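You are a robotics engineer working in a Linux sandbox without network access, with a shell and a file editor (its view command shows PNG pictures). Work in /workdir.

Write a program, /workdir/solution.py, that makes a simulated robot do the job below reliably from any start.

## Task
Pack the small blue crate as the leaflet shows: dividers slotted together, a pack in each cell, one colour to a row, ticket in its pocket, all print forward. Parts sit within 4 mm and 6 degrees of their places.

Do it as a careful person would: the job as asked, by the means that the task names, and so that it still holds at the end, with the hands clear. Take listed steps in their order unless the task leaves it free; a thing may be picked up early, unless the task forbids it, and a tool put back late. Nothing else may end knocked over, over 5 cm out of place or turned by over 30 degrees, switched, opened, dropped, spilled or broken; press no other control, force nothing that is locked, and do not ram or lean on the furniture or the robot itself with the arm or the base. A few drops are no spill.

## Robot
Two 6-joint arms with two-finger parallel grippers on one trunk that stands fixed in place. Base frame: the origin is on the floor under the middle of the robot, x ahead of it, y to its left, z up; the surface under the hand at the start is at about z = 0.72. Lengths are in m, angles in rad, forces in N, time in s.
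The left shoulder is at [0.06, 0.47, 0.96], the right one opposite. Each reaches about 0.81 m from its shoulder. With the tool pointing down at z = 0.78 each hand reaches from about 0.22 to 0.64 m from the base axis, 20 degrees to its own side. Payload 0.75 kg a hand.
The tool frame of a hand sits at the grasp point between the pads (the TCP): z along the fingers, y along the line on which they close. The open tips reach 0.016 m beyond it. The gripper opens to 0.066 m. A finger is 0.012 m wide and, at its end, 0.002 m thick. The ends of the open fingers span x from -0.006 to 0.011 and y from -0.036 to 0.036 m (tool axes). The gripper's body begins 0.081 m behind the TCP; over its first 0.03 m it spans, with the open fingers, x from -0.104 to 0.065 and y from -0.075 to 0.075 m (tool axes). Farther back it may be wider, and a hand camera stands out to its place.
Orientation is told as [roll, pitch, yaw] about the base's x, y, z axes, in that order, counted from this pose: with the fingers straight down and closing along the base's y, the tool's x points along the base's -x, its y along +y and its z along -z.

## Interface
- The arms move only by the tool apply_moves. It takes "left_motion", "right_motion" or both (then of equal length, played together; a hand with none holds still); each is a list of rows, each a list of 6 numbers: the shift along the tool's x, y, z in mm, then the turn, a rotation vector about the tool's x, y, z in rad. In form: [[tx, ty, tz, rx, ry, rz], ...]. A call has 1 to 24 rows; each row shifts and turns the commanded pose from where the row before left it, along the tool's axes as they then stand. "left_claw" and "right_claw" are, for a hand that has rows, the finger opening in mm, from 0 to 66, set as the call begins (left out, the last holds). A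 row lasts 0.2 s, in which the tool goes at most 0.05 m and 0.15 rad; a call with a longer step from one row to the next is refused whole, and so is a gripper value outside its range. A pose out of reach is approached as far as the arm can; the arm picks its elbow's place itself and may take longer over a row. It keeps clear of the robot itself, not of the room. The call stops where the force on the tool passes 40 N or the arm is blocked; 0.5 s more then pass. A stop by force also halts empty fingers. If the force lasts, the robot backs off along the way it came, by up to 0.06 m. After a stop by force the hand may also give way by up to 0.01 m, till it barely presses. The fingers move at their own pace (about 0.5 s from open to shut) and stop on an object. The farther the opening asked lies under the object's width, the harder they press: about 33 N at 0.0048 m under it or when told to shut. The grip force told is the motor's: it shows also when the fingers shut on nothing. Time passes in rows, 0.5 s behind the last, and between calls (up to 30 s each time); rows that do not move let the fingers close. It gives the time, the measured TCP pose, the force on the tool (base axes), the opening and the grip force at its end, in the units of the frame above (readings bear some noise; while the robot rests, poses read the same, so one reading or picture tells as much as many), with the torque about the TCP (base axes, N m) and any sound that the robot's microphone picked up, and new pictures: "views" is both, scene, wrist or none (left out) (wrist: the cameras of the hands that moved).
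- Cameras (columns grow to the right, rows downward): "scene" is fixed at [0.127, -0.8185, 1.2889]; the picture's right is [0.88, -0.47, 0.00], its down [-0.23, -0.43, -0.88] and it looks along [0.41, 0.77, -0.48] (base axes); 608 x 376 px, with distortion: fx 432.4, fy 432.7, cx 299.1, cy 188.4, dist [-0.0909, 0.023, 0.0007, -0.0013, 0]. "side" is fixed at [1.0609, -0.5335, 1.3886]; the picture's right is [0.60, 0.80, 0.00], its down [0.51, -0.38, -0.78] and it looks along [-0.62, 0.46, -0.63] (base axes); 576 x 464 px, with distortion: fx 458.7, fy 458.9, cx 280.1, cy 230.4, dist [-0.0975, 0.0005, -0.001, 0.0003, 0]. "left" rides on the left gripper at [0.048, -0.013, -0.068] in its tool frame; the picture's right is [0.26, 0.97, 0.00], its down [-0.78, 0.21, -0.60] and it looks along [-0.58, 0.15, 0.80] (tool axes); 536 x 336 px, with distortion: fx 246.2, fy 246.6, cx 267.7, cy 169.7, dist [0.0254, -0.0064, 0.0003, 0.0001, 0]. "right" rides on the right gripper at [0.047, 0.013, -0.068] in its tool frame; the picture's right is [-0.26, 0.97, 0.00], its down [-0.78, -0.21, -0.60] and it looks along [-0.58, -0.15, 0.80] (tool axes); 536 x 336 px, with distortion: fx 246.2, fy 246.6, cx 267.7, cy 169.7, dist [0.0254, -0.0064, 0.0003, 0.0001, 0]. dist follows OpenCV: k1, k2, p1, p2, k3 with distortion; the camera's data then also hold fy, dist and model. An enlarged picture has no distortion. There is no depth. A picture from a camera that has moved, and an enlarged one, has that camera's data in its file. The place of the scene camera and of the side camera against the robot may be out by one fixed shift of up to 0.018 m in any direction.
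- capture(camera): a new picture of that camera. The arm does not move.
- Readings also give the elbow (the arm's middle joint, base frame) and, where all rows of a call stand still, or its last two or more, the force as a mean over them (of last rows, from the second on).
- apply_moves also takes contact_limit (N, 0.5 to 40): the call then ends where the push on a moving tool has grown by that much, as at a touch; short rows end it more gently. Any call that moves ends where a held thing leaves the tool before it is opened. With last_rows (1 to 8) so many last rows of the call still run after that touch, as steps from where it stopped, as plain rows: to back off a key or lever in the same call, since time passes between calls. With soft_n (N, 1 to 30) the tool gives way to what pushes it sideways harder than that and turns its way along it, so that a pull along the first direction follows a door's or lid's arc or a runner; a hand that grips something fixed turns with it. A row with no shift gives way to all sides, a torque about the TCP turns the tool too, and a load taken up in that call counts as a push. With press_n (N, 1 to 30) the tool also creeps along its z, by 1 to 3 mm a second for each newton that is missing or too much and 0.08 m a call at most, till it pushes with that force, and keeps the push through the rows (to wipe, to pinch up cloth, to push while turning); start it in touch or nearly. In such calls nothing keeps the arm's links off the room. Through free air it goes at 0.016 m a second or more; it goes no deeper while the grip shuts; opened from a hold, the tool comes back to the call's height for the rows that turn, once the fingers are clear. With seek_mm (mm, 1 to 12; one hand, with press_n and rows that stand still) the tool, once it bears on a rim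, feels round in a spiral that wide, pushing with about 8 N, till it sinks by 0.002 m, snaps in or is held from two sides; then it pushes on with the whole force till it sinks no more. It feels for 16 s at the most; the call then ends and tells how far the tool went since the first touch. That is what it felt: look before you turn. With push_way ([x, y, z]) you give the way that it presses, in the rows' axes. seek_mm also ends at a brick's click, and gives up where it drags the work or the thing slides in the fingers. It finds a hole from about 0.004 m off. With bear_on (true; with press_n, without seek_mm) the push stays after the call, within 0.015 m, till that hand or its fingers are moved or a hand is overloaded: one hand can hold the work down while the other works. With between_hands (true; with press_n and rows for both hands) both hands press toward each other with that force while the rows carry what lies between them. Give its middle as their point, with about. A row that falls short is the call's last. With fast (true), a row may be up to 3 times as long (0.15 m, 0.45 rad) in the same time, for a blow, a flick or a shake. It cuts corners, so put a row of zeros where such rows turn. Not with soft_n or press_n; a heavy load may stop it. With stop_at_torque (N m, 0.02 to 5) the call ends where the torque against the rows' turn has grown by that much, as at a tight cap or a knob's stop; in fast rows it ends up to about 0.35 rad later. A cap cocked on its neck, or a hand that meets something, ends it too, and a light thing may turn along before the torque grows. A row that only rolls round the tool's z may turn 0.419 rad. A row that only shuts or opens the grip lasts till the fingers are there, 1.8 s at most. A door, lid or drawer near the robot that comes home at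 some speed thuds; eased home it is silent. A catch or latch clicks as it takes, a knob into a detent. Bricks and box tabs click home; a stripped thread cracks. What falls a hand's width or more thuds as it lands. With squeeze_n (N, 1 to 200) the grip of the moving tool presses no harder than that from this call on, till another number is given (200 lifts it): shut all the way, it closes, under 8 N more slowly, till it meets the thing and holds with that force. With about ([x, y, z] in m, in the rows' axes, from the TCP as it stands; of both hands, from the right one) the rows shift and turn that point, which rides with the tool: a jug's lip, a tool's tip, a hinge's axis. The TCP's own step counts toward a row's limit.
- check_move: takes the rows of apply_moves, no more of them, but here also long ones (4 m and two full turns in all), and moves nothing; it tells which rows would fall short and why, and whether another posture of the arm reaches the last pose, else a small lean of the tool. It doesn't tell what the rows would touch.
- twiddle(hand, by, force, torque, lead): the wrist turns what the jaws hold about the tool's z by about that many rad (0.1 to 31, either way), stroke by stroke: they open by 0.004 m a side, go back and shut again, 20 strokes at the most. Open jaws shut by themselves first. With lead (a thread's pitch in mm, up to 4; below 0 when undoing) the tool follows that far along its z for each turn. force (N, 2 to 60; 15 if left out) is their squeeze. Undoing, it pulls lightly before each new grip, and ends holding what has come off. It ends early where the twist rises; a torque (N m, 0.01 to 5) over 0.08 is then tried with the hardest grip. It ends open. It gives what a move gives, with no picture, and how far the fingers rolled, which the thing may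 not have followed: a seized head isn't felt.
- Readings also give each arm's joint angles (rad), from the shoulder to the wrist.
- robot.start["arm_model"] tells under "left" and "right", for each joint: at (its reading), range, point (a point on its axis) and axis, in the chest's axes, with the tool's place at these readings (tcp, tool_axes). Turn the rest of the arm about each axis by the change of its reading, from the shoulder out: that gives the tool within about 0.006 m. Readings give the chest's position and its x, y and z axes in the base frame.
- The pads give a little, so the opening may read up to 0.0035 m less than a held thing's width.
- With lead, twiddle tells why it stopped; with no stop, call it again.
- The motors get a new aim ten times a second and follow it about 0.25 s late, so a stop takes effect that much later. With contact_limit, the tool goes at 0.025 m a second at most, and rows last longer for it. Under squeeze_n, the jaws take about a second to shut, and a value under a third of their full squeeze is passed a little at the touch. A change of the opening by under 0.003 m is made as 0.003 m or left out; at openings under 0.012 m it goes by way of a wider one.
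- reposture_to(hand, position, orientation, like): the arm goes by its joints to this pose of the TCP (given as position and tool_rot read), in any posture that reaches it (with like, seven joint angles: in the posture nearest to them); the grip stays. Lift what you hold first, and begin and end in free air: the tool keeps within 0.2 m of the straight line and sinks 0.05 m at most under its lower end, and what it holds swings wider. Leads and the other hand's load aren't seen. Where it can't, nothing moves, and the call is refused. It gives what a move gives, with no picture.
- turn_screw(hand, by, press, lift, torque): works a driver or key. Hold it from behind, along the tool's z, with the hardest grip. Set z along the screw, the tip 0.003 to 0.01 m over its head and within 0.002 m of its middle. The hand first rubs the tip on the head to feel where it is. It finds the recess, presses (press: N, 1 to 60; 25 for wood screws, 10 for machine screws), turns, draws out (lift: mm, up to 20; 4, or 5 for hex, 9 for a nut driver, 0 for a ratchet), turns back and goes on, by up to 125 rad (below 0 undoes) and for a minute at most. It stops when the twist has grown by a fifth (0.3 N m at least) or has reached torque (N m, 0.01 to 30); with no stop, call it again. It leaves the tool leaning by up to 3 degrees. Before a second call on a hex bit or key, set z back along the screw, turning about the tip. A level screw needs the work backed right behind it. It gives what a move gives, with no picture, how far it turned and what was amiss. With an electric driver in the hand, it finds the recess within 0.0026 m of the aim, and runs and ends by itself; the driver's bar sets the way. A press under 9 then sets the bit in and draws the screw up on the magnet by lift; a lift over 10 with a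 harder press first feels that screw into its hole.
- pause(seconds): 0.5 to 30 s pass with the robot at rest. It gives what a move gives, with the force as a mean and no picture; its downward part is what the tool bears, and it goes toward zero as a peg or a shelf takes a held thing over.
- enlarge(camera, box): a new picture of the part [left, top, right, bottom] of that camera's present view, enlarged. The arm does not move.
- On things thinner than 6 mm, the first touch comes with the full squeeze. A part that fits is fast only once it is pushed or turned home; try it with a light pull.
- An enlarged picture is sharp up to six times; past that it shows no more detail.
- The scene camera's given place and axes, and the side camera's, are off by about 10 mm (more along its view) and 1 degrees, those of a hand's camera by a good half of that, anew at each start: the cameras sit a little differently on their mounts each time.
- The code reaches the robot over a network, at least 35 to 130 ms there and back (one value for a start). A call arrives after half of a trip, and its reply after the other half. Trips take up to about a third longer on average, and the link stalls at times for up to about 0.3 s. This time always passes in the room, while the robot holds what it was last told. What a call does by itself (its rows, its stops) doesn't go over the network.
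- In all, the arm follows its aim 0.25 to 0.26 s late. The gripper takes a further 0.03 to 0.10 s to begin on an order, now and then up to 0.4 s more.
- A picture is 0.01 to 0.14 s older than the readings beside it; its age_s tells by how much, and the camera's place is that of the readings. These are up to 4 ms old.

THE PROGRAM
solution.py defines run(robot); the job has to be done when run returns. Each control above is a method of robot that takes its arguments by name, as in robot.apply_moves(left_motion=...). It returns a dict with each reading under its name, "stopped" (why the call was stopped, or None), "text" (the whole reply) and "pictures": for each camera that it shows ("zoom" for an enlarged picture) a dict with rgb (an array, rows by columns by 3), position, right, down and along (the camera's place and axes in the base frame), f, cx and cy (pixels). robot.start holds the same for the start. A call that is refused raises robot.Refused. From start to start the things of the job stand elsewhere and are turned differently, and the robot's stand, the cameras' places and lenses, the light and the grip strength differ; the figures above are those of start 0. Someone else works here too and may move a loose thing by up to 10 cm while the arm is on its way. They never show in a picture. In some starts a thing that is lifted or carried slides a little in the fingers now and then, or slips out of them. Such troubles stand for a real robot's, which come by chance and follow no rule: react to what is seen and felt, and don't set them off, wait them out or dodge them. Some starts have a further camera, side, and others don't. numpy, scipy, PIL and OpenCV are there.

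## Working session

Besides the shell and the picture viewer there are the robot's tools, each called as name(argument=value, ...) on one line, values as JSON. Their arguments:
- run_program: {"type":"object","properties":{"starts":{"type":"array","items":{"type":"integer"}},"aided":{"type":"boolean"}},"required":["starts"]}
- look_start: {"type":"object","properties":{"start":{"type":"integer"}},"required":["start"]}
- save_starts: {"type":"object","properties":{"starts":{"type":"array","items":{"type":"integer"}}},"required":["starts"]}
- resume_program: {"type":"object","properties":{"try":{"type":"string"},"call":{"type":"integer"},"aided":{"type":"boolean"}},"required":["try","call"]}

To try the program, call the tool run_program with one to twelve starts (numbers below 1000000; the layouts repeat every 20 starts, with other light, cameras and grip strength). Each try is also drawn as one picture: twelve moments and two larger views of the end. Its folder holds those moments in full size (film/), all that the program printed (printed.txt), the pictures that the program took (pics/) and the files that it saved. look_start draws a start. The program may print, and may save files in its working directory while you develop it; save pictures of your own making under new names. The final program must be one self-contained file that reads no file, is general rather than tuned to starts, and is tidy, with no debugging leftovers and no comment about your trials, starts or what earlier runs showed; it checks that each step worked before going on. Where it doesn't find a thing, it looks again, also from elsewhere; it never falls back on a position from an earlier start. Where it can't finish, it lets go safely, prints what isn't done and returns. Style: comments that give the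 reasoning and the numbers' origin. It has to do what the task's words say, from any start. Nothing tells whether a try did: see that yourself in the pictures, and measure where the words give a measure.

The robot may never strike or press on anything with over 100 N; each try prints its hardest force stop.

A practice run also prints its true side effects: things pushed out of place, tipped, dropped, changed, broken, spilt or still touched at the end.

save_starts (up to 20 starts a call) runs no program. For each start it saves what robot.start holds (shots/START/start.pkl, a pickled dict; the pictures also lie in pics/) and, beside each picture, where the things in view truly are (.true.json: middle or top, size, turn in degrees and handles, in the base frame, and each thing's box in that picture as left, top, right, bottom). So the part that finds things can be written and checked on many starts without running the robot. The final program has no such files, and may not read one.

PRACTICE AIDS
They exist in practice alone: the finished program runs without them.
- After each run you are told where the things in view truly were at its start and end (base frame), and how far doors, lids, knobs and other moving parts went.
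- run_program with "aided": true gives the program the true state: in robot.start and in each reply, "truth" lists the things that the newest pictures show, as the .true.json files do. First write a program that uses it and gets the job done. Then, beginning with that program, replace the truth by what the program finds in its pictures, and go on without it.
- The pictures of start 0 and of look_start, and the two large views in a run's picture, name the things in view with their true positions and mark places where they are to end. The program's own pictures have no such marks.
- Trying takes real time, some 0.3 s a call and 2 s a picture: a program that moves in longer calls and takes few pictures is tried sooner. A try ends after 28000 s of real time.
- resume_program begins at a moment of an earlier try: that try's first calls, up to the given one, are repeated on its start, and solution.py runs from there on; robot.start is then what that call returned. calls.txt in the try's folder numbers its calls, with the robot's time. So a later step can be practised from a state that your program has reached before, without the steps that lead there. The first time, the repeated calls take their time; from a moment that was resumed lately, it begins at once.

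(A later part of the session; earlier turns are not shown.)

View /workdir/start0/pics/000_side.png

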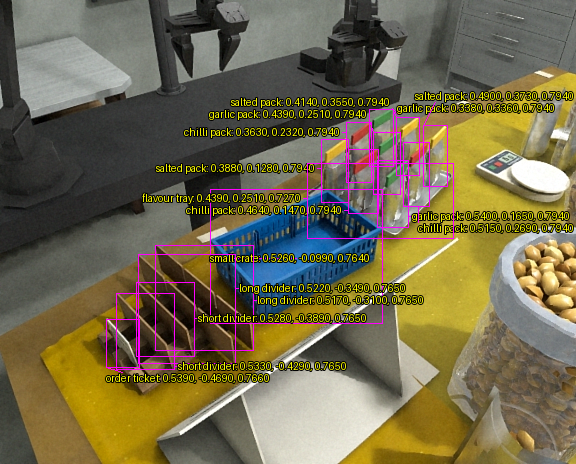

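```bash
cd /workdir && cat tools/mont.py tools/tab.py && python tools/tab.py && python tools/mont.py v/a.png 4 0.8 $(for s in 0 1 2 3 4 5 6 7 8 9 10 11 12 13 14 15 16 17 18 19; do ls shots/$s/pics/*scene.png; done) && ls shots/0/pics runs/005_start14/pics runs/004_start14/pics
```

```text
import sys,cv2,numpy as np
out=sys.argv[1]; cols=int(sys.argv[2]); sc=float(sys.argv[3])
ims=[cv2.imread(f) for f in sys.argv[4:]]
h=max(i.shape[0] for i in ims); w=max(i.shape[1] for i in ims)
P=[]
for f,i in zip(sys.argv[4:],ims):
    p=np.zeros((h,w,3),np.uint8); p[:i.shape[0],:i.shape[1]]=i
    p=cv2.resize(p,None,fx=sc,fy=sc,interpolation=cv2.INTER_AREA if sc<1 else cv2.INTER_CUBIC)
    cv2.putText(p,f.split('/')[-1][:-4],(3,14),0,0.45,(0,255,255),1)
    P.append(p)
while len(P)%cols: P.append(np.zeros_like(P[0]))
cv2.imwrite(out,np.vstack([np.hstack(P[i:i+cols]) for i in range(0,len(P),cols)]))
import json,glob,pickle,numpy as np,sys
for s in range(20):
    th={}
    for f in glob.glob(f'shots/{s}/pics/*.true.json'):
        for t in json.load(open(f))['things']:
            th[(t['name'],tuple(t['centre']))]=t
    d=pickle.load(open(f'shots/{s}/start.pkl','rb'))
    print('==',s,list(d['pictures']),d['pictures']['scene']['position'],d['left_position'],d['right_position'],d['chest position'], d['arm_model']['left']['point'][0])
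    for k,t in sorted(th.items()):
        if 'pack' in k[0]: continue
        print('   ',t['name'],t['centre'],t['size'],t['yaw'],t['foot_top_z'], {a:b for a,b in t.items() if a not in('name','centre','size','yaw','tilt','foot_top_z','box')})
    print('    packs',[(t['name'][0],t['yaw']) for k,t in sorted(th.items()) if 'pack' in k[0]], set(tuple(t['size']) for k,t in th.items() if 'pack' in k[0]))
== 0 ['scene', 'right', 'left', 'side'] [ 0.127  -0.8185  1.2889] [0.3715, 0.1916, 1.0036] [0.2681, -0.1099, 1.0668] [-0.0, -0.0002, 0.9599] [0.06, 0.47, -0.048]
    flavour tray [0.439, 0.251, 0.727] [0.32, 0.25, 0.015] -76.0 [0.72, 0.735] {}
    long divider [0.517, -0.31, 0.765] [0.274, 0.003, 0.07] 8.0 [0.73, 0.8] {}
    long divider [0.522, -0.349, 0.765] [0.274, 0.003, 0.07] 8.0 [0.73, 0.8] {}
    order ticket [0.539, -0.469, 0.766] [0.068, 0.002, 0.072] 8.0 [0.73, 0.802] {}
    short divider [0.528, -0.389, 0.765] [0.151, 0.003, 0.07] 8.0 [0.73, 0.8] {}
    short divider [0.533, -0.429, 0.765] [0.151, 0.003, 0.07] 8.0 [0.73, 0.8] {}
    small crate [0.526, -0.099, 0.764] [0.292, 0.178, 0.088] -92.0 [0.72, 0.808] {}
    packs [('c', -73.0), ('c', -79.0), ('c', -75.0), ('g', -79.0), ('g', -78.0), ('g', -76.0), ('s', -75.0), ('s', -76.0), ('s', -73.0)] {(0.087, 0.042, 0.136)}
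== 1 ['scene', 'right', 'left', 'side'] [-0.2536 -0.9903  1.423 ] [0.3809, 0.2544, 0.9787] [0.3423, -0.0896, 1.0128] [0.0001, -0.0001, 0.96] [0.06, 0.47, -0.048]
    flavour tray [0.396, 0.26, 0.727] [0.32, 0.25, 0.015] -81.0 [0.72, 0.735] {}
    long divider [0.453, -0.311, 0.765] [0.274, 0.003, 0.07] 19.0 [0.73, 0.8] {}
    long divider [0.467, -0.349, 0.765] [0.274, 0.003, 0.07] 19.0 [0.73, 0.8] {}
    order ticket [0.507, -0.463, 0.766] [0.068, 0.002, 0.072] 19.0 [0.73, 0.802] {}
    short divider [0.48, -0.387, 0.765] [0.151, 0.003, 0.07] 19.0 [0.73, 0.8] {}
    short divider [0.493, -0.424, 0.765] [0.151, 0.003, 0.07] 19.0 [0.73, 0.8] {}
    small crate [0.419, -0.106, 0.764] [0.292, 0.178, 0.088] -9.0 [0.72, 0.808] {}
    packs [('c', -78.0), ('c', -84.0), ('c', -79.0), ('g', -84.0), ('g', -82.0), ('g', -81.0), ('s', -79.0), ('s', -81.0), ('s', -78.0)] {(0.087, 0.042, 0.136)}
== 2 ['scene', 'right', 'left', 'side'] [ 0.2372 -0.8713  1.1157] [0.4408, 0.3564, 0.9798] [0.3457, -0.0729, 0.9764] [-0.0, -0.0, 0.9601] [0.06, 0.47, -0.048]
    flavour tray [0.394, 0.276, 0.727] [0.32, 0.25, 0.015] -83.0 [0.72, 0.735] {}
    long divider [0.465, -0.267, 0.765] [0.274, 0.003, 0.07] 9.0 [0.73, 0.8] {}
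    long divider [0.471, -0.307, 0.765] [0.274, 0.003, 0.07] 9.0 [0.73, 0.8] {}
    order ticket [0.49, -0.426, 0.766] [0.068, 0.002, 0.072] 9.0 [0.73, 0.802] {}
    short divider [0.477, -0.346, 0.765] [0.151, 0.003, 0.07] 9.0 [0.73, 0.8] {}
    short divider [0.483, -0.386, 0.765] [0.151, 0.003, 0.07] 9.0 [0.73, 0.8] {}
    small crate [0.424, -0.075, 0.764] [0.292, 0.178, 0.088] -25.0 [0.72, 0.808] {}
    packs [('c', -80.0), ('c', -86.0), ('c', -82.0), ('g', -86.0), ('g', -85.0), ('g', -83.0), ('s', -82.0), ('s', -83.0), ('s', -80.0)] {(0.087, 0.042, 0.136)}
== 3 ['scene', 'right', 'left', 'side'] [0.0742 0.8886 1.2542] [0.402, 0.4137, 1.0584] [0.3537, -0.0083, 0.9545] [-0.0001, 0.0001, 0.9598] [0.06, 0.47, -0.048]
    flavour tray [0.481, 0.4, 0.727] [0.32, 0.25, 0.015] -72.0 [0.72, 0.735] {}
    long divider [0.526, -0.178, 0.765] [0.274, 0.003, 0.07] 5.0 [0.73, 0.8] {}
    long divider [0.529, -0.218, 0.765] [0.274, 0.003, 0.07] 5.0 [0.73, 0.8] {}
    order ticket [0.539, -0.338, 0.766] [0.068, 0.002, 0.072] 5.0 [0.73, 0.802] {}
    short divider [0.532, -0.258, 0.765] [0.151, 0.003, 0.07] 5.0 [0.73, 0.8] {}
    short divider [0.536, -0.297, 0.765] [0.151, 0.003, 0.07] 5.0 [0.73, 0.8] {}
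    small crate [0.553, 0.045, 0.764] [0.292, 0.178, 0.088] -83.0 [0.72, 0.808] {}
    packs [('c', -69.0), ('c', -75.0), ('c', -70.0), ('g', -75.0), ('g', -73.0), ('g', -72.0), ('s', -70.0), ('s', -72.0), ('s', -69.0)] {(0.087, 0.042, 0.136)}
== 4 ['scene', 'right', 'left', 'side'] [ 0.1711 -0.9125  1.2079] [0.3597, 0.2146, 1.0674] [0.3286, -0.1312, 0.99] [-0.0001, -0.0001, 0.9599] [0.06, 0.47, -0.0481]
    flavour tray [0.392, 0.241, 0.727] [0.32, 0.25, 0.015] -82.0 [0.72, 0.735] {}
    long divider [0.44, -0.358, 0.765] [0.274, 0.003, 0.07] -2.0 [0.73, 0.8] {}
    long divider [0.442, -0.318, 0.765] [0.274, 0.003, 0.07] -2.0 [0.73, 0.8] {}
    order ticket [0.435, -0.479, 0.766] [0.068, 0.002, 0.072] -2.0 [0.73, 0.802] {}
    short divider [0.437, -0.438, 0.765] [0.151, 0.003, 0.07] -2.0 [0.73, 0.8] {}
    short divider [0.438, -0.398, 0.765] [0.151, 0.003, 0.07] -2.0 [0.73, 0.8] {}
    small crate [0.428, -0.103, 0.764] [0.292, 0.178, 0.088] -86.0 [0.72, 0.808] {}
    packs [('c', -79.0), ('c', -85.0), ('c', -80.0), ('g', -85.0), ('g', -83.0), ('g', -82.0), ('s', -80.0), ('s', -82.0), ('s', -79.0)] {(0.087, 0.042, 0.136)}
== 5 ['scene', 'right', 'left', 'side'] [ 0.302  -1.0155  1.0845] [0.3213, 0.1497, 1.0322] [0.3274, -0.1353, 1.0426] [0.0001, -0.0001, 0.9602] [0.06, 0.47, -0.048]
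    flavour tray [0.438, 0.184, 0.727] [0.32, 0.25, 0.015] -80.0 [0.72, 0.735] {}
    long divider [0.506, -0.405, 0.765] [0.274, 0.003, 0.07] -8.0 [0.73, 0.8] {}
    long divider [0.512, -0.365, 0.765] [0.274, 0.003, 0.07] -8.0 [0.73, 0.8] {}
    order ticket [0.489, -0.524, 0.766] [0.068, 0.002, 0.072] -8.0 [0.73, 0.802] {}
    short divider [0.494, -0.484, 0.765] [0.151, 0.003, 0.07] -8.0 [0.73, 0.8] {}
    short divider [0.5, -0.444, 0.765] [0.151, 0.003, 0.07] -8.0 [0.73, 0.8] {}
    small crate [0.471, -0.201, 0.764] [0.292, 0.178, 0.088] 4.0 [0.72, 0.808] {}
    packs [('c', -77.0), ('c', -83.0), ('c', -79.0), ('g', -83.0), ('g', -82.0), ('g', -80.0), ('s', -79.0), ('s', -80.0), ('s', -77.0)] {(0.087, 0.042, 0.136)}
== 6 ['scene', 'right', 'left', 'side'] [ 0.2034 -0.8357  1.0884] [0.414, 0.4145, 1.028] [0.2891, -0.0103, 0.9972] [0.0001, 0.0, 0.96] [0.06, 0.47, -0.0481]
    flavour tray [0.344, 0.326, 0.727] [0.32, 0.25, 0.015] -83.0 [0.72, 0.735] {}
    long divider [0.375, -0.233, 0.765] [0.274, 0.003, 0.07] 7.0 [0.73, 0.8] {}
    long divider [0.38, -0.273, 0.765] [0.274, 0.003, 0.07] 7.0 [0.73, 0.8] {}
    order ticket [0.395, -0.393, 0.766] [0.068, 0.002, 0.072] 7.0 [0.73, 0.802] {}
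    short divider [0.385, -0.313, 0.765] [0.151, 0.003, 0.07] 7.0 [0.73, 0.8] {}
    short divider [0.389, -0.352, 0.765] [0.151, 0.003, 0.07] 7.0 [0.73, 0.8] {}
    small crate [0.413, -0.009, 0.764] [0.292, 0.178, 0.088] -86.0 [0.72, 0.808] {}
    packs [('c', -80.0), ('c', -86.0), ('c', -82.0), ('g', -86.0), ('g', -85.0), ('g', -83.0), ('s', -82.0), ('s', -83.0), ('s', -80.0)] {(0.087, 0.042, 0.136)}
== 7 ['scene', 'right', 'left', 'side'] [ 0.1151 -0.9179  1.1303] [0.3576, 0.2164, 1.0362] [0.3347, -0.116, 1.0153] [-0.0, -0.0001, 0.96] [0.06, 0.47, -0.0481]
    flavour tray [0.392, 0.239, 0.727] [0.32, 0.25, 0.015] -82.0 [0.72, 0.735] {}
    long divider [0.434, -0.322, 0.765] [0.274, 0.003, 0.07] 6.0 [0.73, 0.8] {}
    long divider [0.439, -0.362, 0.765] [0.274, 0.003, 0.07] 6.0 [0.73, 0.8] {}
    order ticket [0.452, -0.482, 0.766] [0.068, 0.002, 0.072] 6.0 [0.73, 0.802] {}
    short divider [0.443, -0.402, 0.765] [0.151, 0.003, 0.07] 6.0 [0.73, 0.8] {}
    short divider [0.448, -0.441, 0.765] [0.151, 0.003, 0.07] 6.0 [0.73, 0.8] {}
    small crate [0.414, -0.116, 0.764] [0.292, 0.178, 0.088] 18.0 [0.72, 0.808] {}
    packs [('c', -79.0), ('c', -85.0), ('c', -81.0), ('g', -85.0), ('g', -84.0), ('g', -82.0), ('s', -81.0), ('s', -82.0), ('s', -79.0)] {(0.087, 0.042, 0.136)}
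== 8 ['scene', 'right', 'left', 'side'] [ 0.239  -0.9183  1.2215] [0.3122, 0.1683, 1.0607] [0.3293, -0.1309, 1.0222] [0.0001, 0.0001, 0.9599] [0.06, 0.47, -0.048]
    flavour tray [0.393, 0.237, 0.727] [0.32, 0.25, 0.015] -81.0 [0.72, 0.735] {}
    long divider [0.447, -0.364, 0.765] [0.274, 0.003, 0.07] -2.0 [0.73, 0.8] {}
    long divider [0.448, -0.324, 0.765] [0.274, 0.003, 0.07] -2.0 [0.73, 0.8] {}
    order ticket [0.442, -0.485, 0.766] [0.068, 0.002, 0.072] -2.0 [0.73, 0.802] {}
    short divider [0.443, -0.444, 0.765] [0.151, 0.003, 0.07] -2.0 [0.73, 0.8] {}
    short divider [0.445, -0.404, 0.765] [0.151, 0.003, 0.07] -2.0 [0.73, 0.8] {}
    small crate [0.469, -0.1, 0.764] [0.292, 0.178, 0.088] -89.0 [0.72, 0.808] {}
    packs [('c', -78.0), ('c', -84.0), ('c', -80.0), ('g', -84.0), ('g', -83.0), ('g', -81.0), ('s', -80.0), ('s', -81.0), ('s', -78.0)] {(0.087, 0.042, 0.136)}
== 9 ['scene', 'right', 'left', 'side'] [ 0.2831 -0.9133  1.2787] [0.3778, 0.1793, 1.0127] [0.3377, -0.107, 1.0294] [0.0, 0.0001, 0.9599] [0.06, 0.47, -0.0481]
    flavour tray [0.344, 0.226, 0.727] [0.32, 0.25, 0.015] -83.0 [0.72, 0.735] {}
    long divider [0.374, -0.327, 0.765] [0.274, 0.003, 0.07] 5.0 [0.73, 0.8] {}
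    long divider [0.378, -0.366, 0.765] [0.274, 0.003, 0.07] 5.0 [0.73, 0.8] {}
    order ticket [0.389, -0.487, 0.766] [0.068, 0.002, 0.072] 5.0 [0.73, 0.802] {}
    short divider [0.381, -0.406, 0.765] [0.151, 0.003, 0.07] 5.0 [0.73, 0.8] {}
    short divider [0.385, -0.446, 0.765] [0.151, 0.003, 0.07] 5.0 [0.73, 0.8] {}
    small crate [0.381, -0.146, 0.764] [0.292, 0.178, 0.088] 166.0 [0.72, 0.808] {}
    packs [('c', -80.0), ('c', -86.0), ('c', -82.0), ('g', -86.0), ('g', -85.0), ('g', -83.0), ('s', -82.0), ('s', -83.0), ('s', -80.0)] {(0.087, 0.042, 0.136)}
== 10 ['scene', 'right', 'left', 'side'] [ 0.2402 -0.7553  1.1944] [0.3305, 0.4125, 0.9975] [0.354, 0.001, 0.9549] [-0.0001, -0.0002, 0.96] [0.06, 0.47, -0.048]
    flavour tray [0.347, 0.413, 0.727] [0.32, 0.25, 0.015] -78.0 [0.72, 0.735] {}
    long divider [0.384, -0.172, 0.765] [0.274, 0.003, 0.07] 13.0 [0.73, 0.8] {}
    long divider [0.393, -0.211, 0.765] [0.274, 0.003, 0.07] 13.0 [0.73, 0.8] {}
    order ticket [0.42, -0.328, 0.766] [0.068, 0.002, 0.072] 13.0 [0.73, 0.802] {}
    short divider [0.402, -0.25, 0.765] [0.151, 0.003, 0.07] 13.0 [0.73, 0.8] {}
    short divider [0.411, -0.289, 0.765] [0.151, 0.003, 0.07] 13.0 [0.73, 0.8] {}
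    small crate [0.381, 0.025, 0.764] [0.292, 0.178, 0.088] 16.0 [0.72, 0.808] {}
    packs [('c', -75.0), ('c', -81.0), ('c', -77.0), ('g', -81.0), ('g', -80.0), ('g', -78.0), ('s', -77.0), ('s', -78.0), ('s', -75.0)] {(0.087, 0.042, 0.136)}
== 11 ['scene', 'right', 'left', 'side'] [ 0.1138 -0.7412  1.1846] [0.3064, 0.3267, 1.0238] [0.3523, -0.0304, 0.9758] [0.0001, 0.0, 0.9601] [0.06, 0.47, -0.048]
    flavour tray [0.438, 0.385, 0.727] [0.32, 0.25, 0.015] -82.0 [0.72, 0.735] {}
    long divider [0.491, -0.177, 0.765] [0.274, 0.003, 0.07] 14.0 [0.73, 0.8] {}
    long divider [0.501, -0.215, 0.765] [0.274, 0.003, 0.07] 14.0 [0.73, 0.8] {}
    order ticket [0.531, -0.332, 0.766] [0.068, 0.002, 0.072] 14.0 [0.73, 0.802] {}
    short divider [0.511, -0.254, 0.765] [0.151, 0.003, 0.07] 14.0 [0.73, 0.8] {}
    short divider [0.521, -0.293, 0.765] [0.151, 0.003, 0.07] 14.0 [0.73, 0.8] {}
    small crate [0.469, 0.04, 0.764] [0.292, 0.178, 0.088] -82.0 [0.72, 0.808] {}
    packs [('c', -79.0), ('c', -85.0), ('c', -80.0), ('g', -85.0), ('g', -83.0), ('g', -82.0), ('s', -80.0), ('s', -82.0), ('s', -79.0)] {(0.087, 0.042, 0.136)}
== 12 ['scene', 'right', 'left', 'side'] [ 0.2068 -0.8154  1.2559] [0.4231, 0.2985, 1.0144] [0.3534, -0.0101, 0.9558] [-0.0, -0.0, 0.9601] [0.06, 0.47, -0.048]
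    flavour tray [0.336, 0.302, 0.727] [0.32, 0.25, 0.015] -74.0 [0.72, 0.735] {}
    long divider [0.365, -0.272, 0.765] [0.274, 0.003, 0.07] 10.0 [0.73, 0.8] {}
    long divider [0.371, -0.312, 0.765] [0.274, 0.003, 0.07] 10.0 [0.73, 0.8] {}
    order ticket [0.391, -0.431, 0.766] [0.068, 0.002, 0.072] 10.0 [0.73, 0.802] {}
    short divider [0.378, -0.351, 0.765] [0.151, 0.003, 0.07] 10.0 [0.73, 0.8] {}
    short divider [0.384, -0.39, 0.765] [0.151, 0.003, 0.07] 10.0 [0.73, 0.8] {}
    small crate [0.348, -0.026, 0.764] [0.292, 0.178, 0.088] -174.0 [0.72, 0.808] {}
    packs [('c', -71.0), ('c', -77.0), ('c', -73.0), ('g', -77.0), ('g', -76.0), ('g', -74.0), ('s', -73.0), ('s', -74.0), ('s', -71.0)] {(0.087, 0.042, 0.136)}
== 13 ['scene', 'right', 'left', 'side'] [ 0.1646 -0.8718  1.1786] [0.3583, 0.2642, 1.0696] [0.3512, -0.0443, 1.0098] [-0.0001, 0.0002, 0.9601] [0.06, 0.47, -0.048]
    flavour tray [0.397, 0.309, 0.727] [0.32, 0.25, 0.015] -80.0 [0.72, 0.735] {}
    long divider [0.457, -0.276, 0.765] [0.274, 0.003, 0.07] 1.0 [0.73, 0.8] {}
    long divider [0.458, -0.316, 0.765] [0.274, 0.003, 0.07] 1.0 [0.73, 0.8] {}
    order ticket [0.46, -0.437, 0.766] [0.068, 0.002, 0.072] 1.0 [0.73, 0.802] {}
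    short divider [0.459, -0.396, 0.765] [0.151, 0.003, 0.07] 1.0 [0.73, 0.8] {}
    short divider [0.459, -0.356, 0.765] [0.151, 0.003, 0.07] 1.0 [0.73, 0.8] {}
    small crate [0.418, -0.087, 0.764] [0.292, 0.178, 0.088] -163.0 [0.72, 0.808] {}
    packs [('c', -77.0), ('c', -83.0), ('c', -78.0), ('g', -83.0), ('g', -81.0), ('g', -80.0), ('s', -78.0), ('s', -80.0), ('s', -77.0)] {(0.087, 0.042, 0.136)}
== 14 ['scene', 'right', 'left', 'side'] [ 0.0639 -0.8466  1.2232] [0.3942, 0.2868, 1.0187] [0.2816, -0.0694, 1.0809] [0.0, -0.0, 0.9599] [0.06, 0.47, -0.048]
    flavour tray [0.344, 0.276, 0.727] [0.32, 0.25, 0.015] -83.0 [0.72, 0.735] {}
    long divider [0.385, -0.273, 0.765] [0.274, 0.003, 0.07] 7.0 [0.73, 0.8] {}
    long divider [0.39, -0.313, 0.765] [0.274, 0.003, 0.07] 7.0 [0.73, 0.8] {}
    order ticket [0.405, -0.432, 0.766] [0.068, 0.002, 0.072] 7.0 [0.73, 0.802] {}
    short divider [0.395, -0.352, 0.765] [0.151, 0.003, 0.07] 7.0 [0.73, 0.8] {}
    short divider [0.4, -0.392, 0.765] [0.151, 0.003, 0.07] 7.0 [0.73, 0.8] {}
    small crate [0.403, -0.053, 0.764] [0.292, 0.178, 0.088] -85.0 [0.72, 0.808] {}
    packs [('c', -80.0), ('c', -86.0), ('c', -82.0), ('g', -86.0), ('g', -85.0), ('g', -83.0), ('s', -82.0), ('s', -83.0), ('s', -80.0)] {(0.087, 0.042, 0.136)}
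== 15 ['scene', 'right', 'left', 'side'] [ 0.1597 -0.8557  1.1807] [0.393, 0.3027, 1.0016] [0.2803, -0.0744, 1.0704] [-0.0001, 0.0001, 0.9599] [0.06, 0.47, -0.0481]
    flavour tray [0.394, 0.276, 0.727] [0.32, 0.25, 0.015] -83.0 [0.72, 0.735] {}
    long divider [0.419, -0.28, 0.765] [0.274, 0.003, 0.07] 6.0 [0.73, 0.8] {}
    long divider [0.423, -0.32, 0.765] [0.274, 0.003, 0.07] 6.0 [0.73, 0.8] {}
    order ticket [0.435, -0.44, 0.766] [0.068, 0.002, 0.072] 6.0 [0.73, 0.802] {}
    short divider [0.427, -0.36, 0.765] [0.151, 0.003, 0.07] 6.0 [0.73, 0.8] {}
    short divider [0.431, -0.4, 0.765] [0.151, 0.003, 0.07] 6.0 [0.73, 0.8] {}
    small crate [0.446, -0.06, 0.764] [0.292, 0.178, 0.088] 177.0 [0.72, 0.808] {}
    packs [('c', -80.0), ('c', -86.0), ('c', -82.0), ('g', -86.0), ('g', -85.0), ('g', -83.0), ('s', -82.0), ('s', -83.0), ('s', -80.0)] {(0.087, 0.042, 0.136)}
== 16 ['scene', 'right', 'left', 'side'] [0.0187 0.8248 1.2956] [0.4144, 0.4109, 1.0733] [0.2883, -0.0326, 1.0091] [-0.0001, 0.0, 0.96] [0.06, 0.47, -0.048]
    flavour tray [0.343, 0.329, 0.727] [0.32, 0.25, 0.015] -83.0 [0.72, 0.735] {}
    long divider [0.387, -0.26, 0.765] [0.274, 0.003, 0.07] -1.0 [0.73, 0.8] {}
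    long divider [0.387, -0.22, 0.765] [0.274, 0.003, 0.07] -1.0 [0.73, 0.8] {}
    order ticket [0.384, -0.38, 0.766] [0.068, 0.002, 0.072] -1.0 [0.73, 0.802] {}
    short divider [0.385, -0.34, 0.765] [0.151, 0.003, 0.07] -1.0 [0.73, 0.8] {}
    short divider [0.386, -0.3, 0.765] [0.151, 0.003, 0.07] -1.0 [0.73, 0.8] {}
    small crate [0.361, -0.01, 0.764] [0.292, 0.178, 0.088] -83.0 [0.72, 0.808] {}
    packs [('c', -80.0), ('c', -86.0), ('c', -81.0), ('g', -86.0), ('g', -84.0), ('g', -83.0), ('s', -81.0), ('s', -83.0), ('s', -80.0)] {(0.087, 0.042, 0.136)}
== 17 ['scene', 'right', 'left', 'side'] [ 0.2121 -0.941   1.0759] [0.3837, 0.233, 1.0024] [0.3288, -0.1321, 0.9871] [0.0001, -0.0003, 0.9598] [0.06, 0.47, -0.0481]
    flavour tray [0.343, 0.248, 0.727] [0.32, 0.25, 0.015] -80.0 [0.72, 0.735] {}
    long divider [0.411, -0.311, 0.765] [0.274, 0.003, 0.07] 4.0 [0.73, 0.8] {}
    long divider [0.414, -0.351, 0.765] [0.274, 0.003, 0.07] 4.0 [0.73, 0.8] {}
    order ticket [0.423, -0.472, 0.766] [0.068, 0.002, 0.072] 4.0 [0.73, 0.802] {}
    short divider [0.417, -0.391, 0.765] [0.151, 0.003, 0.07] 4.0 [0.73, 0.8] {}
    short divider [0.42, -0.431, 0.765] [0.151, 0.003, 0.07] 4.0 [0.73, 0.8] {}
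    small crate [0.364, -0.132, 0.764] [0.292, 0.178, 0.088] -7.0 [0.72, 0.808] {}
    packs [('c', -77.0), ('c', -83.0), ('c', -79.0), ('g', -83.0), ('g', -82.0), ('g', -80.0), ('s', -79.0), ('s', -80.0), ('s', -77.0)] {(0.087, 0.042, 0.136)}
== 18 ['scene', 'right', 'left', 'side'] [ 0.2679 -0.7972  1.2638] [0.4178, 0.3969, 1.0709] [0.2895, -0.0073, 0.9887] [0.0001, -0.0, 0.9599] [0.06, 0.47, -0.0481]
    flavour tray [0.394, 0.326, 0.727] [0.32, 0.25, 0.015] -83.0 [0.72, 0.735] {}
    long divider [0.446, -0.267, 0.765] [0.274, 0.003, 0.07] -11.0 [0.73, 0.8] {}
    long divider [0.454, -0.228, 0.765] [0.274, 0.003, 0.07] -11.0 [0.73, 0.8] {}
    order ticket [0.423, -0.386, 0.766] [0.068, 0.002, 0.072] -11.0 [0.73, 0.802] {}
    short divider [0.431, -0.346, 0.765] [0.151, 0.003, 0.07] -11.0 [0.73, 0.8] {}
    short divider [0.439, -0.307, 0.765] [0.151, 0.003, 0.07] -11.0 [0.73, 0.8] {}
    small crate [0.409, 0.029, 0.764] [0.292, 0.178, 0.088] 8.0 [0.72, 0.808] {}
    packs [('c', -80.0), ('c', -91.0), ('c', -82.0), ('g', -86.0), ('g', -85.0), ('g', -83.0), ('s', -82.0), ('s', -83.0), ('s', -80.0)] {(0.087, 0.042, 0.136)}
== 19 ['scene', 'right', 'left', 'side'] [ 0.2893 -0.8213  1.1474] [0.3699, 0.3957, 1.0509] [0.353, -0.0128, 0.9548] [-0.0, 0.0, 0.9599] [0.06, 0.47, -0.048]
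    flavour tray [0.399, 0.399, 0.727] [0.32, 0.25, 0.015] -77.0 [0.72, 0.735] {}
    long divider [0.426, -0.169, 0.765] [0.274, 0.003, 0.07] 3.0 [0.73, 0.8] {}
    long divider [0.428, -0.209, 0.765] [0.274, 0.003, 0.07] 3.0 [0.73, 0.8] {}
    order ticket [0.434, -0.33, 0.766] [0.068, 0.002, 0.072] 3.0 [0.73, 0.802] {}
    short divider [0.43, -0.249, 0.765] [0.151, 0.003, 0.07] 3.0 [0.73, 0.8] {}
    short divider [0.432, -0.289, 0.765] [0.151, 0.003, 0.07] 3.0 [0.73, 0.8] {}
    small crate [0.424, 0.014, 0.764] [0.292, 0.178, 0.088] -177.0 [0.72, 0.808] {}
    packs [('c', -74.0), ('c', -80.0), ('c', -75.0), ('g', -80.0), ('g', -78.0), ('g', -77.0), ('s', -75.0), ('s', -77.0), ('s', -74.0)] {(0.087, 0.042, 0.136)}
runs/004_start14/pics:
000_left.json
000_left.png
000_right.json
000_right.png
000_scene.json
000_scene.png
000_side.json
000_side.png
003_right.json
003_right.png
049_right.json
049_right.png
051_right.json
051_right.png
053_right.json
053_right.png
054_zoom.json
054_zoom.png
057_right.json
057_right.png
059_right.json
059_right.png
061_right.json
061_right.png
063_zoom.json
063_zoom.png
065_right.json
065_right.png
067_right.json
067_right.png
070_right.json
070_right.png
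073_right.json
073_right.png
074_scene.json
074_scene.png
075_side.json
075_side.png

runs/005_start14/pics:
000_left.json
000_left.png
000_right.json
000_right.png
000_scene.json
000_scene.png
000_side.json
000_side.png
002_right.json
002_right.png
003_zoom.json
003_zoom.png
004_zoom.json
004_zoom.png
005_zoom.json
005_zoom.png
006_zoom.json
006_zoom.png
008_right.json
008_right.png
009_zoom.json
009_zoom.png
011_right.json
011_right.png
012_zoom.json
012_zoom.png
014_zoom.json
014_zoom.png
016_right.json
016_right.png
017_zoom.json
017_zoom.png
019_right.json
019_right.png
020_zoom.json
020_zoom.png
023_right.json
023_right.png
024_zoom.json
024_zoom.png
026_right.json
026_right.png
027_zoom.json
027_zoom.png
029_right.json
029_right.png
030_zoom.json
030_zoom.png
033_zoom.json
033_zoom.png
034_zoom.json
034_zoom.png
035_zoom.json
035_zoom.png
036_zoom.json
036_zoom.png
038_left.json
038_left.png
041_left.json
041_left.png
043_left.json
043_left.png
045_left.json
045_left.png
047_left.json
047_left.png
050_left.json
050_left.png
052_left.json
052_left.png
053_zoom.json
053_zoom.png
054_zoom.json
054_zoom.png
057_left.json
057_left.png
058_zoom.json
058_zoom.png
059_zoom.json
059_zoom.png

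shots/0/pics:
000_left.json
000_left.png
000_left.true.json
000_right.json
000_right.png
000_right.true.json
000_scene.json
000_scene.png
000_scene.true.json
000_side.json
000_side.png
000_side.true.json
```

View /workdir/v/a.png

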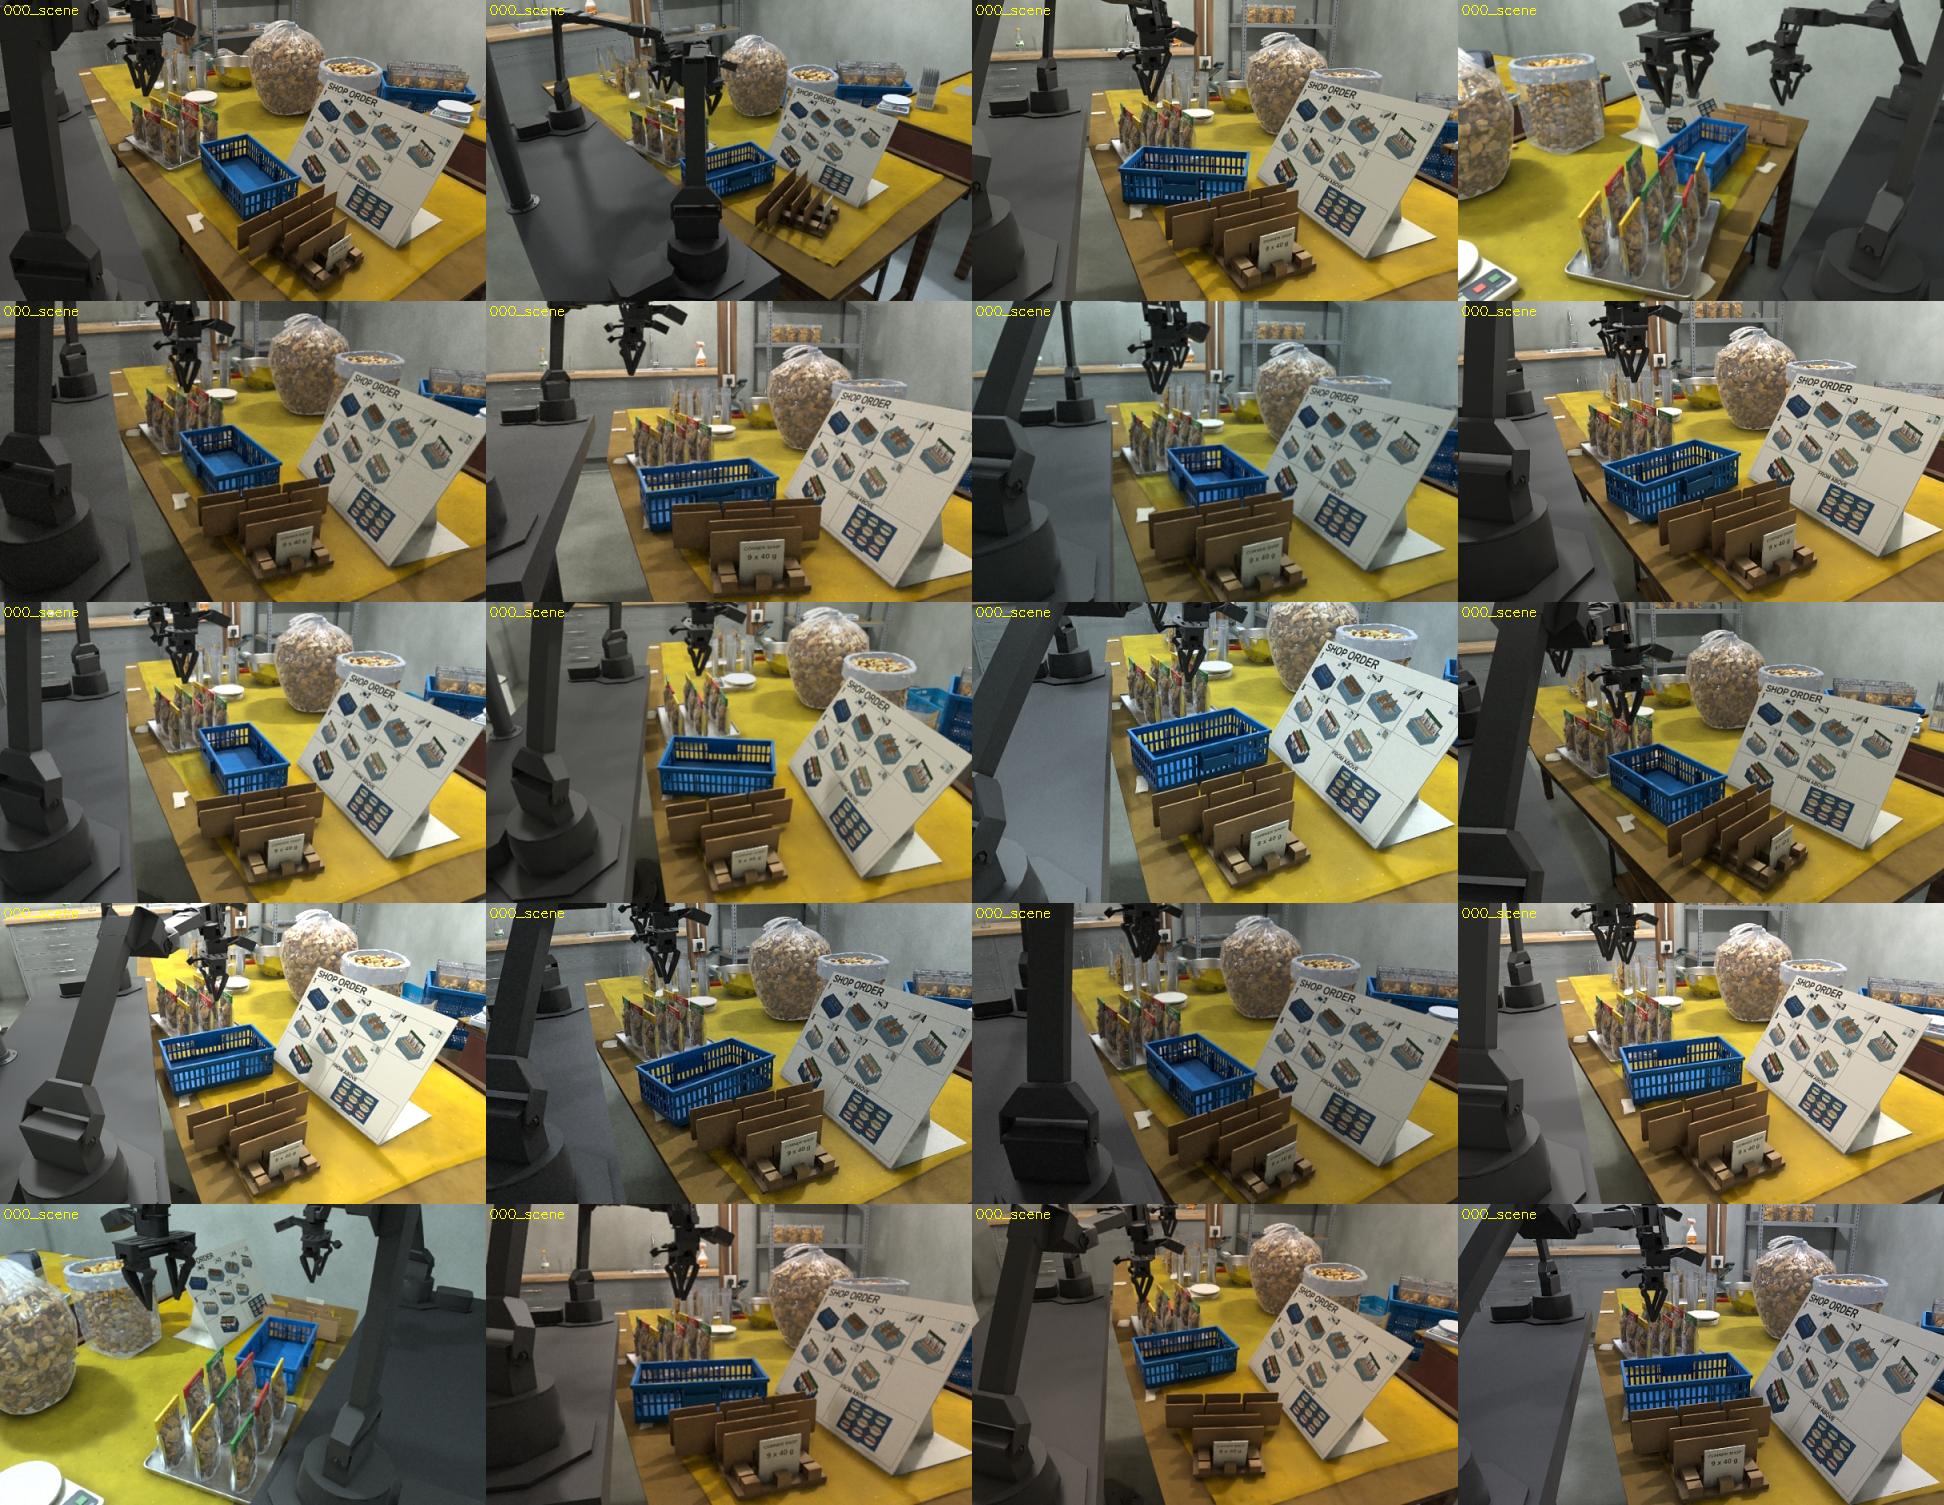

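```bash
cd /workdir && rm tools/m3.pkl && cat exp/e4.py exp/e3.py && python - <<'E'
import pickle,numpy as np
np.set_printoptions(precision=4,suppress=True,linewidth=170)
for s in (0,7):
    d=pickle.load(open(f'shots/{s}/start.pkl','rb'))
    for h in (('left','right') if s==0 else ('left',)):
        print(h,d['arm_model'][h])
print([k for k in d['arm_model']], [k for k in d['pictures']['left']])
E
```

```text
def run(robot):
    h='right'; A=Arm(robot,h); A.cmd[:3,:3]=R0; K=Kin(robot.start,h)
    L=Arm(robot,'left'); L.go(pose([0.3,0.5,1.05]))
    for p in([0.42,-0.08,0.90],[0.38,-0.3,0.88]):
        A.go(pose(p),tag='go'); q0=K.ik(A.cmd,joints(A.r,h))
        for i in range(4): A.go(A.cmd,tag='wait')
        for a in [60]*4+[62,64,66,68,70,70,60,50,40,35,30,25,20,15,10,8,6,4,2,0,0,0,20,30,40,45,50,55,60,30,30]:
            A.go(K.fk(q0+(a-30)/1000*np.array([.5,1,-1,.5,.5,.5])),tag=str(a))
    save()
def run(robot):
    rng=np.random.default_rng(int(robot.start['left_position'][0]*1e4))
    arms={h:Arm(robot,h) for h in('left','right')}
    C=truth(robot,'small crate')[0]
    park={'left':pose([0.3,0.5,1.05]),'right':pose([0.3,-0.5,1.05])}
    LOG.append(dict(tag='start',h=None,r={k:v for k,v in robot.start.items()},pics=[]))
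    arms['left'].go(park['left'],step=.045,turn=.14)
    for h in('right','left'):
        A=arms[h];K=Kin(robot.start,h); X=np.linalg.inv(read(robot.start,h))@camT(robot.start['pictures'][h])
        sg=1 if h=='right' else -1
        Gs=[]
        while len(Gs)<18:
            yaw=sg*rng.uniform(-60,160)
            R=rv([*rng.normal(0,.25,2),0])@pose([0,0,0],yaw=yaw)[:3,:3]
            if -R[2,2]<np.cos(.6): continue
            ray=R@X[:3,:3]@np.array([rng.normal(0,.1),rng.normal(-.25,.08),1]); ray/=np.linalg.norm(ray)
            p=C[:3,3]+[0,0,.06]-ray*rng.uniform(.2,.42)-R@X[:3,3]
            if p[2]<.93 or p[2]>1.1 or p[0]>C[0,3]+.03 or p[0]<.2: continue
            G=T(R,p); w=p-.2*R[:,2]
            if np.linalg.norm(w-K.pt[1])>.59: continue
            q0=joints(robot.start,h); q0[5]-=np.radians(yaw)*sg
            q=K.ik(G,q0)
            if q is None or (q<K.rng[:,0]+.1).any() or (q>K.rng[:,1]-.1).any(): continue
            Gs.append((sg*yaw,G))
        Gs=[g for y,g in sorted(Gs,key=lambda a:a[0])]
        for i,G in enumerate(Gs[::2]+Gs[::-2]):
            A.go(G,step=.045,turn=.14,rest=2,pic=True,tag='look')
            if i==4:
                for d in([8,0,0,0,0,0],[-8,0,0,0,0,0],[0,0,0,0,0,50],[0,0,0,0,0,-50],[0,0,0,50,0,0],[0,0,0,-50,0,0],[0,0,0,0,50,0],[0,0,0,0,-50,0]):
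                    d=np.array(d)/1000; A.go(G@T(rv(d[3:]),d[:3]),rest=2,pic=True,tag='small')
                for c in(45,25,10,0): A.go(G,claw=c,rest=3,pic=True,tag='claw')
                A.go(G,claw=66,rest=3)
        A.go(pose([0.3,-sg*.25,1.05]),step=.045,turn=.14)
        A.go(park[h],step=.045,turn=.14)
    save()
left {'at': [0.72937, 0.21799, 0.0, 1.47602, -0.00017, 1.46224, 0.7271], 'range': [[-3.05433, 3.05433], [-1.81514, 1.22173], [0.0, 0.0], [0.03491, 3.10669], [-3.05433, 3.05433], [-1.8326, 2.19911], [-3.05433, 3.05433]], 'point': [[0.06, 0.47, -0.048], [0.06, 0.47, 0.0], [0.06, 0.47, 0.0], [0.1517, 0.388, 0.28], [0.2997, 0.2557, 0.2555], [0.3737, 0.1896, 0.2432], [0.3726, 0.1906, 0.1384]], 'axis': [[0.0, 0.0, -1.0], [0.6665, 0.7455, 0.0], [0.0, 0.0, 0.0], [0.6665, 0.7455, 0.0], [-0.7399, 0.6614, 0.1228], [0.6665, 0.7455, 0.0001], [0.0108, -0.0099, 0.9999]], 'slides': [False, False, False, False, False, False, False], 'tcp': [0.3716, 0.1916, 0.0434], 'tool_axes': [[-0.9999, 0.0015, 0.0101], [0.0016, 1.0, 0.0099], [-0.01, 0.0099, -0.9999]]}
right {'at': [1.04667, 0.2049, 0.0, 1.28264, 0.00052, 1.66644, 1.04545], 'range': [[-3.05433, 3.05433], [-1.81514, 1.22173], [0.0, 0.0], [0.03491, 3.10669], [-3.05433, 3.05433], [-1.8326, 2.19911], [-3.05433, 3.05433]], 'point': [[0.06, -0.47, -0.0481], [0.06, -0.47, 0.0], [0.06, -0.47, 0.0], [0.1197, -0.3667, 0.2816], [0.2195, -0.1941, 0.2982], [0.2694, -0.1078, 0.3065], [0.2687, -0.1089, 0.2018]], 'axis': [[0.0, 0.0, 1.0], [-0.8657, 0.5005, 0.0], [0.0, 0.0, 0.0], [-0.8657, 0.5005, 0.0], [0.4988, 0.8627, 0.0831], [-0.8657, 0.5005, 0.0005], [-0.0066, -0.0106, -0.9999]], 'slides': [False, False, False, False, False, False, False], 'tcp': [0.2681, -0.11, 0.1068], 'tool_axes': [[-1.0, -0.0003, 0.0059], [-0.0004, 0.9999, -0.0106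], [-0.0059, -0.0106, -0.9999]]}
left {'at': [0.70476, 0.11484, 0.0, 1.50657, 0.00209, 1.53135, 0.7025], 'range': [[-3.05433, 3.05433], [-1.81514, 1.22173], [0.0, 0.0], [0.03491, 3.10669], [-3.05433, 3.05433], [-1.8326, 2.19911], [-3.05433, 3.05433]], 'point': [[0.06, 0.47, -0.0481], [0.06, 0.47, 0.0], [0.06, 0.47, 0.0], [0.1313, 0.4094, 0.2912], [0.2834, 0.28, 0.281], [0.3595, 0.2153, 0.276], [0.3584, 0.2159, 0.1712]], 'axis': [[0.0, 0.0, -1.0], [0.6479, 0.7617, 0.0], [0.0, 0.0, 0.0], [0.6479, 0.7617, 0.0], [-0.7607, 0.6471, 0.0507], [0.6478, 0.7618, -0.0022], [0.01, -0.0057, 0.9999]], 'slides': [False, False, False, False, False, False, False], 'tcp': [0.3576, 0.2164, 0.0762], 'tool_axes': [[-1.0, 0.0015, 0.0092], [0.0015, 1.0, 0.0057], [-0.0092, 0.0057, -0.9999]]}
['left', 'right'] ['position', 'right', 'down', 'along', 'f', 'cx', 'cy', 'fy', 'dist', 'model', 'age_s', 'rgb']
```

```bash
cd /workdir && cat tools/m9.py tools/m11.py; python tools/mont.py v/a.png 3 1.1 runs/005_start14/pics/{038_left,041_left,043_left,045_left,047_left,052_left,057_left,023_right,026_right}.png runs/004_start14/pics/{061_right,067_right,073_right}.png
```

```text
exec(open('exp/base.py').read())
from proto import *
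import sys
D=[d for d in pickle.load(open('tools/m8.pkl','rb')) if d['tag']!='claw']
def grav(K,q):
    M,J,P=K.fk(q,True); A=J[3:].T; tcp=M[:3,3]
    coms=[(1,(P[1]+P[2])/2,.8),(2,(P[2]+P[3])/2,.3),(3,(P[3]+P[4])/2,.4),(5,P[4]+(tcp-P[4])*.4-.012*M[:3,0],.75)]
    return np.array([sum(np.dot(A[j],np.cross(c-P[j],[0,0,-9.81*m])) for k,c,m in coms if k>=j) for j in range(6)])
for opts in (['o'],['o','g'],['o','g','b'],['o','g','b','k'],['o','g','b','B'],['o','g','b','l'],['o','g','b','f'],['o','g','b','k','B','l']):
  allr=[]
  for run in sorted(set(d['run'] for d in D)):
    st=pickle.load(open(f"shots/{run.split('start')[1]}/start.pkl",'rb')); K={h:Kin(st,h) for h in('left','right')}
    dd=[d for d in D if d['run']==run]
    for a,d in zip([dd[0]]+dd,dd): d['g']=grav(K[d['h']],d['q']); d['s']=np.tanh((d['q']-a['q'])/.003)
    sig=dict(x=[.01]*3+[.02]*3,o=[.05]*6,g=[.02]*6,b=[.005]*6,k=[.02]*6,B=[.005]*3+[.01]*3,l=[.005]*6,f=[.3]*6)
    keys=['x']+opts; S=np.r_[.0004,.0004,.004,np.tile(np.concatenate([sig[k] for k in keys]),2)]
    def parts(x):
        x=x*S; return x[:3],{h:dict(zip(keys,v)) for h,v in zip(('right','left'),x[3:].reshape(2,-1,6))}
    def res(x,raw=False):
        c,Pm=parts(x); R=[]; z=np.zeros(6)
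        for d in dd:
            p=Pm[d['h']]; q=d['q']+p['o']+p.get('g',z)*d['g']+p.get('b',z)*d['s']+p.get('k',z)*(d['q']-K[d['h']].at)+p.get('f',z)*(d['q']-d['qc'])
            F,J,P=K[d['h']].fk(q,True)
            if 'l' in p:
                l=p['l']; F[:3,3]+=unit(P[2]-P[1])*l[0]+unit(P[4]-P[2])*l[1]+J[3:,1]*l[2]+J[3:,4]*l[3]
            F=twist(p.get('B',z))@F
            true=d['C']@frame([c[0],c[1],0],[0,0,c[2]])@inverse(d['M'])@inverse(twist(p['x'])@d['X'])
            R.append(np.r_[true[:3,3]-F[:3,3],rotation_vector(true[:3,:3]@F[:3,:3].T)])
        R=np.array(R)
        return R if raw else np.r_[(R/([.0003]*3+[.0015]*3)).ravel(),x]
    s=least_squares(res,np.zeros(len(S)),max_nfev=4); R=res(s.x,True); allr.append(R)
    if len(opts) in(6,) or opts==['o','g','b']:
        c,Pm=parts(s.x)
        for h in Pm: print(run[4:],h[0],' '.join(k+str((v*1000).round(1)) for k,v in Pm[h].items() if (k in 'xogb')==(len(opts)==3)))
  print(opts,np.concatenate(allr).std(0)*1000,np.median(abs(np.concatenate(allr)),0)*1480)
exec(open('exp/base.py').read())
import glob
np.set_printoptions(precision=1,suppress=True,linewidth=170)
run=sorted(glob.glob('runs/*'))[-1]; s=run.split('start')[1]
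st=pickle.load(open(f'shots/{s}/start.pkl','rb')); k=Kin(st,'right'); h='right'
for e in pickle.load(open(run+'/log.pkl','rb'))[1:]:
    M=read(e['r'],h);q=k.ik(M,joints(e['r'],h));qc=k.ik(e['cmd'],q)
    if e['tag']=='go': q0=qc
    print('%4s'%e['tag'],' '.join('%5.1f'%x for x in (q-q0)*1000),'|',' '.join('%5.1f'%x for x in (qc-q)*1000))
```

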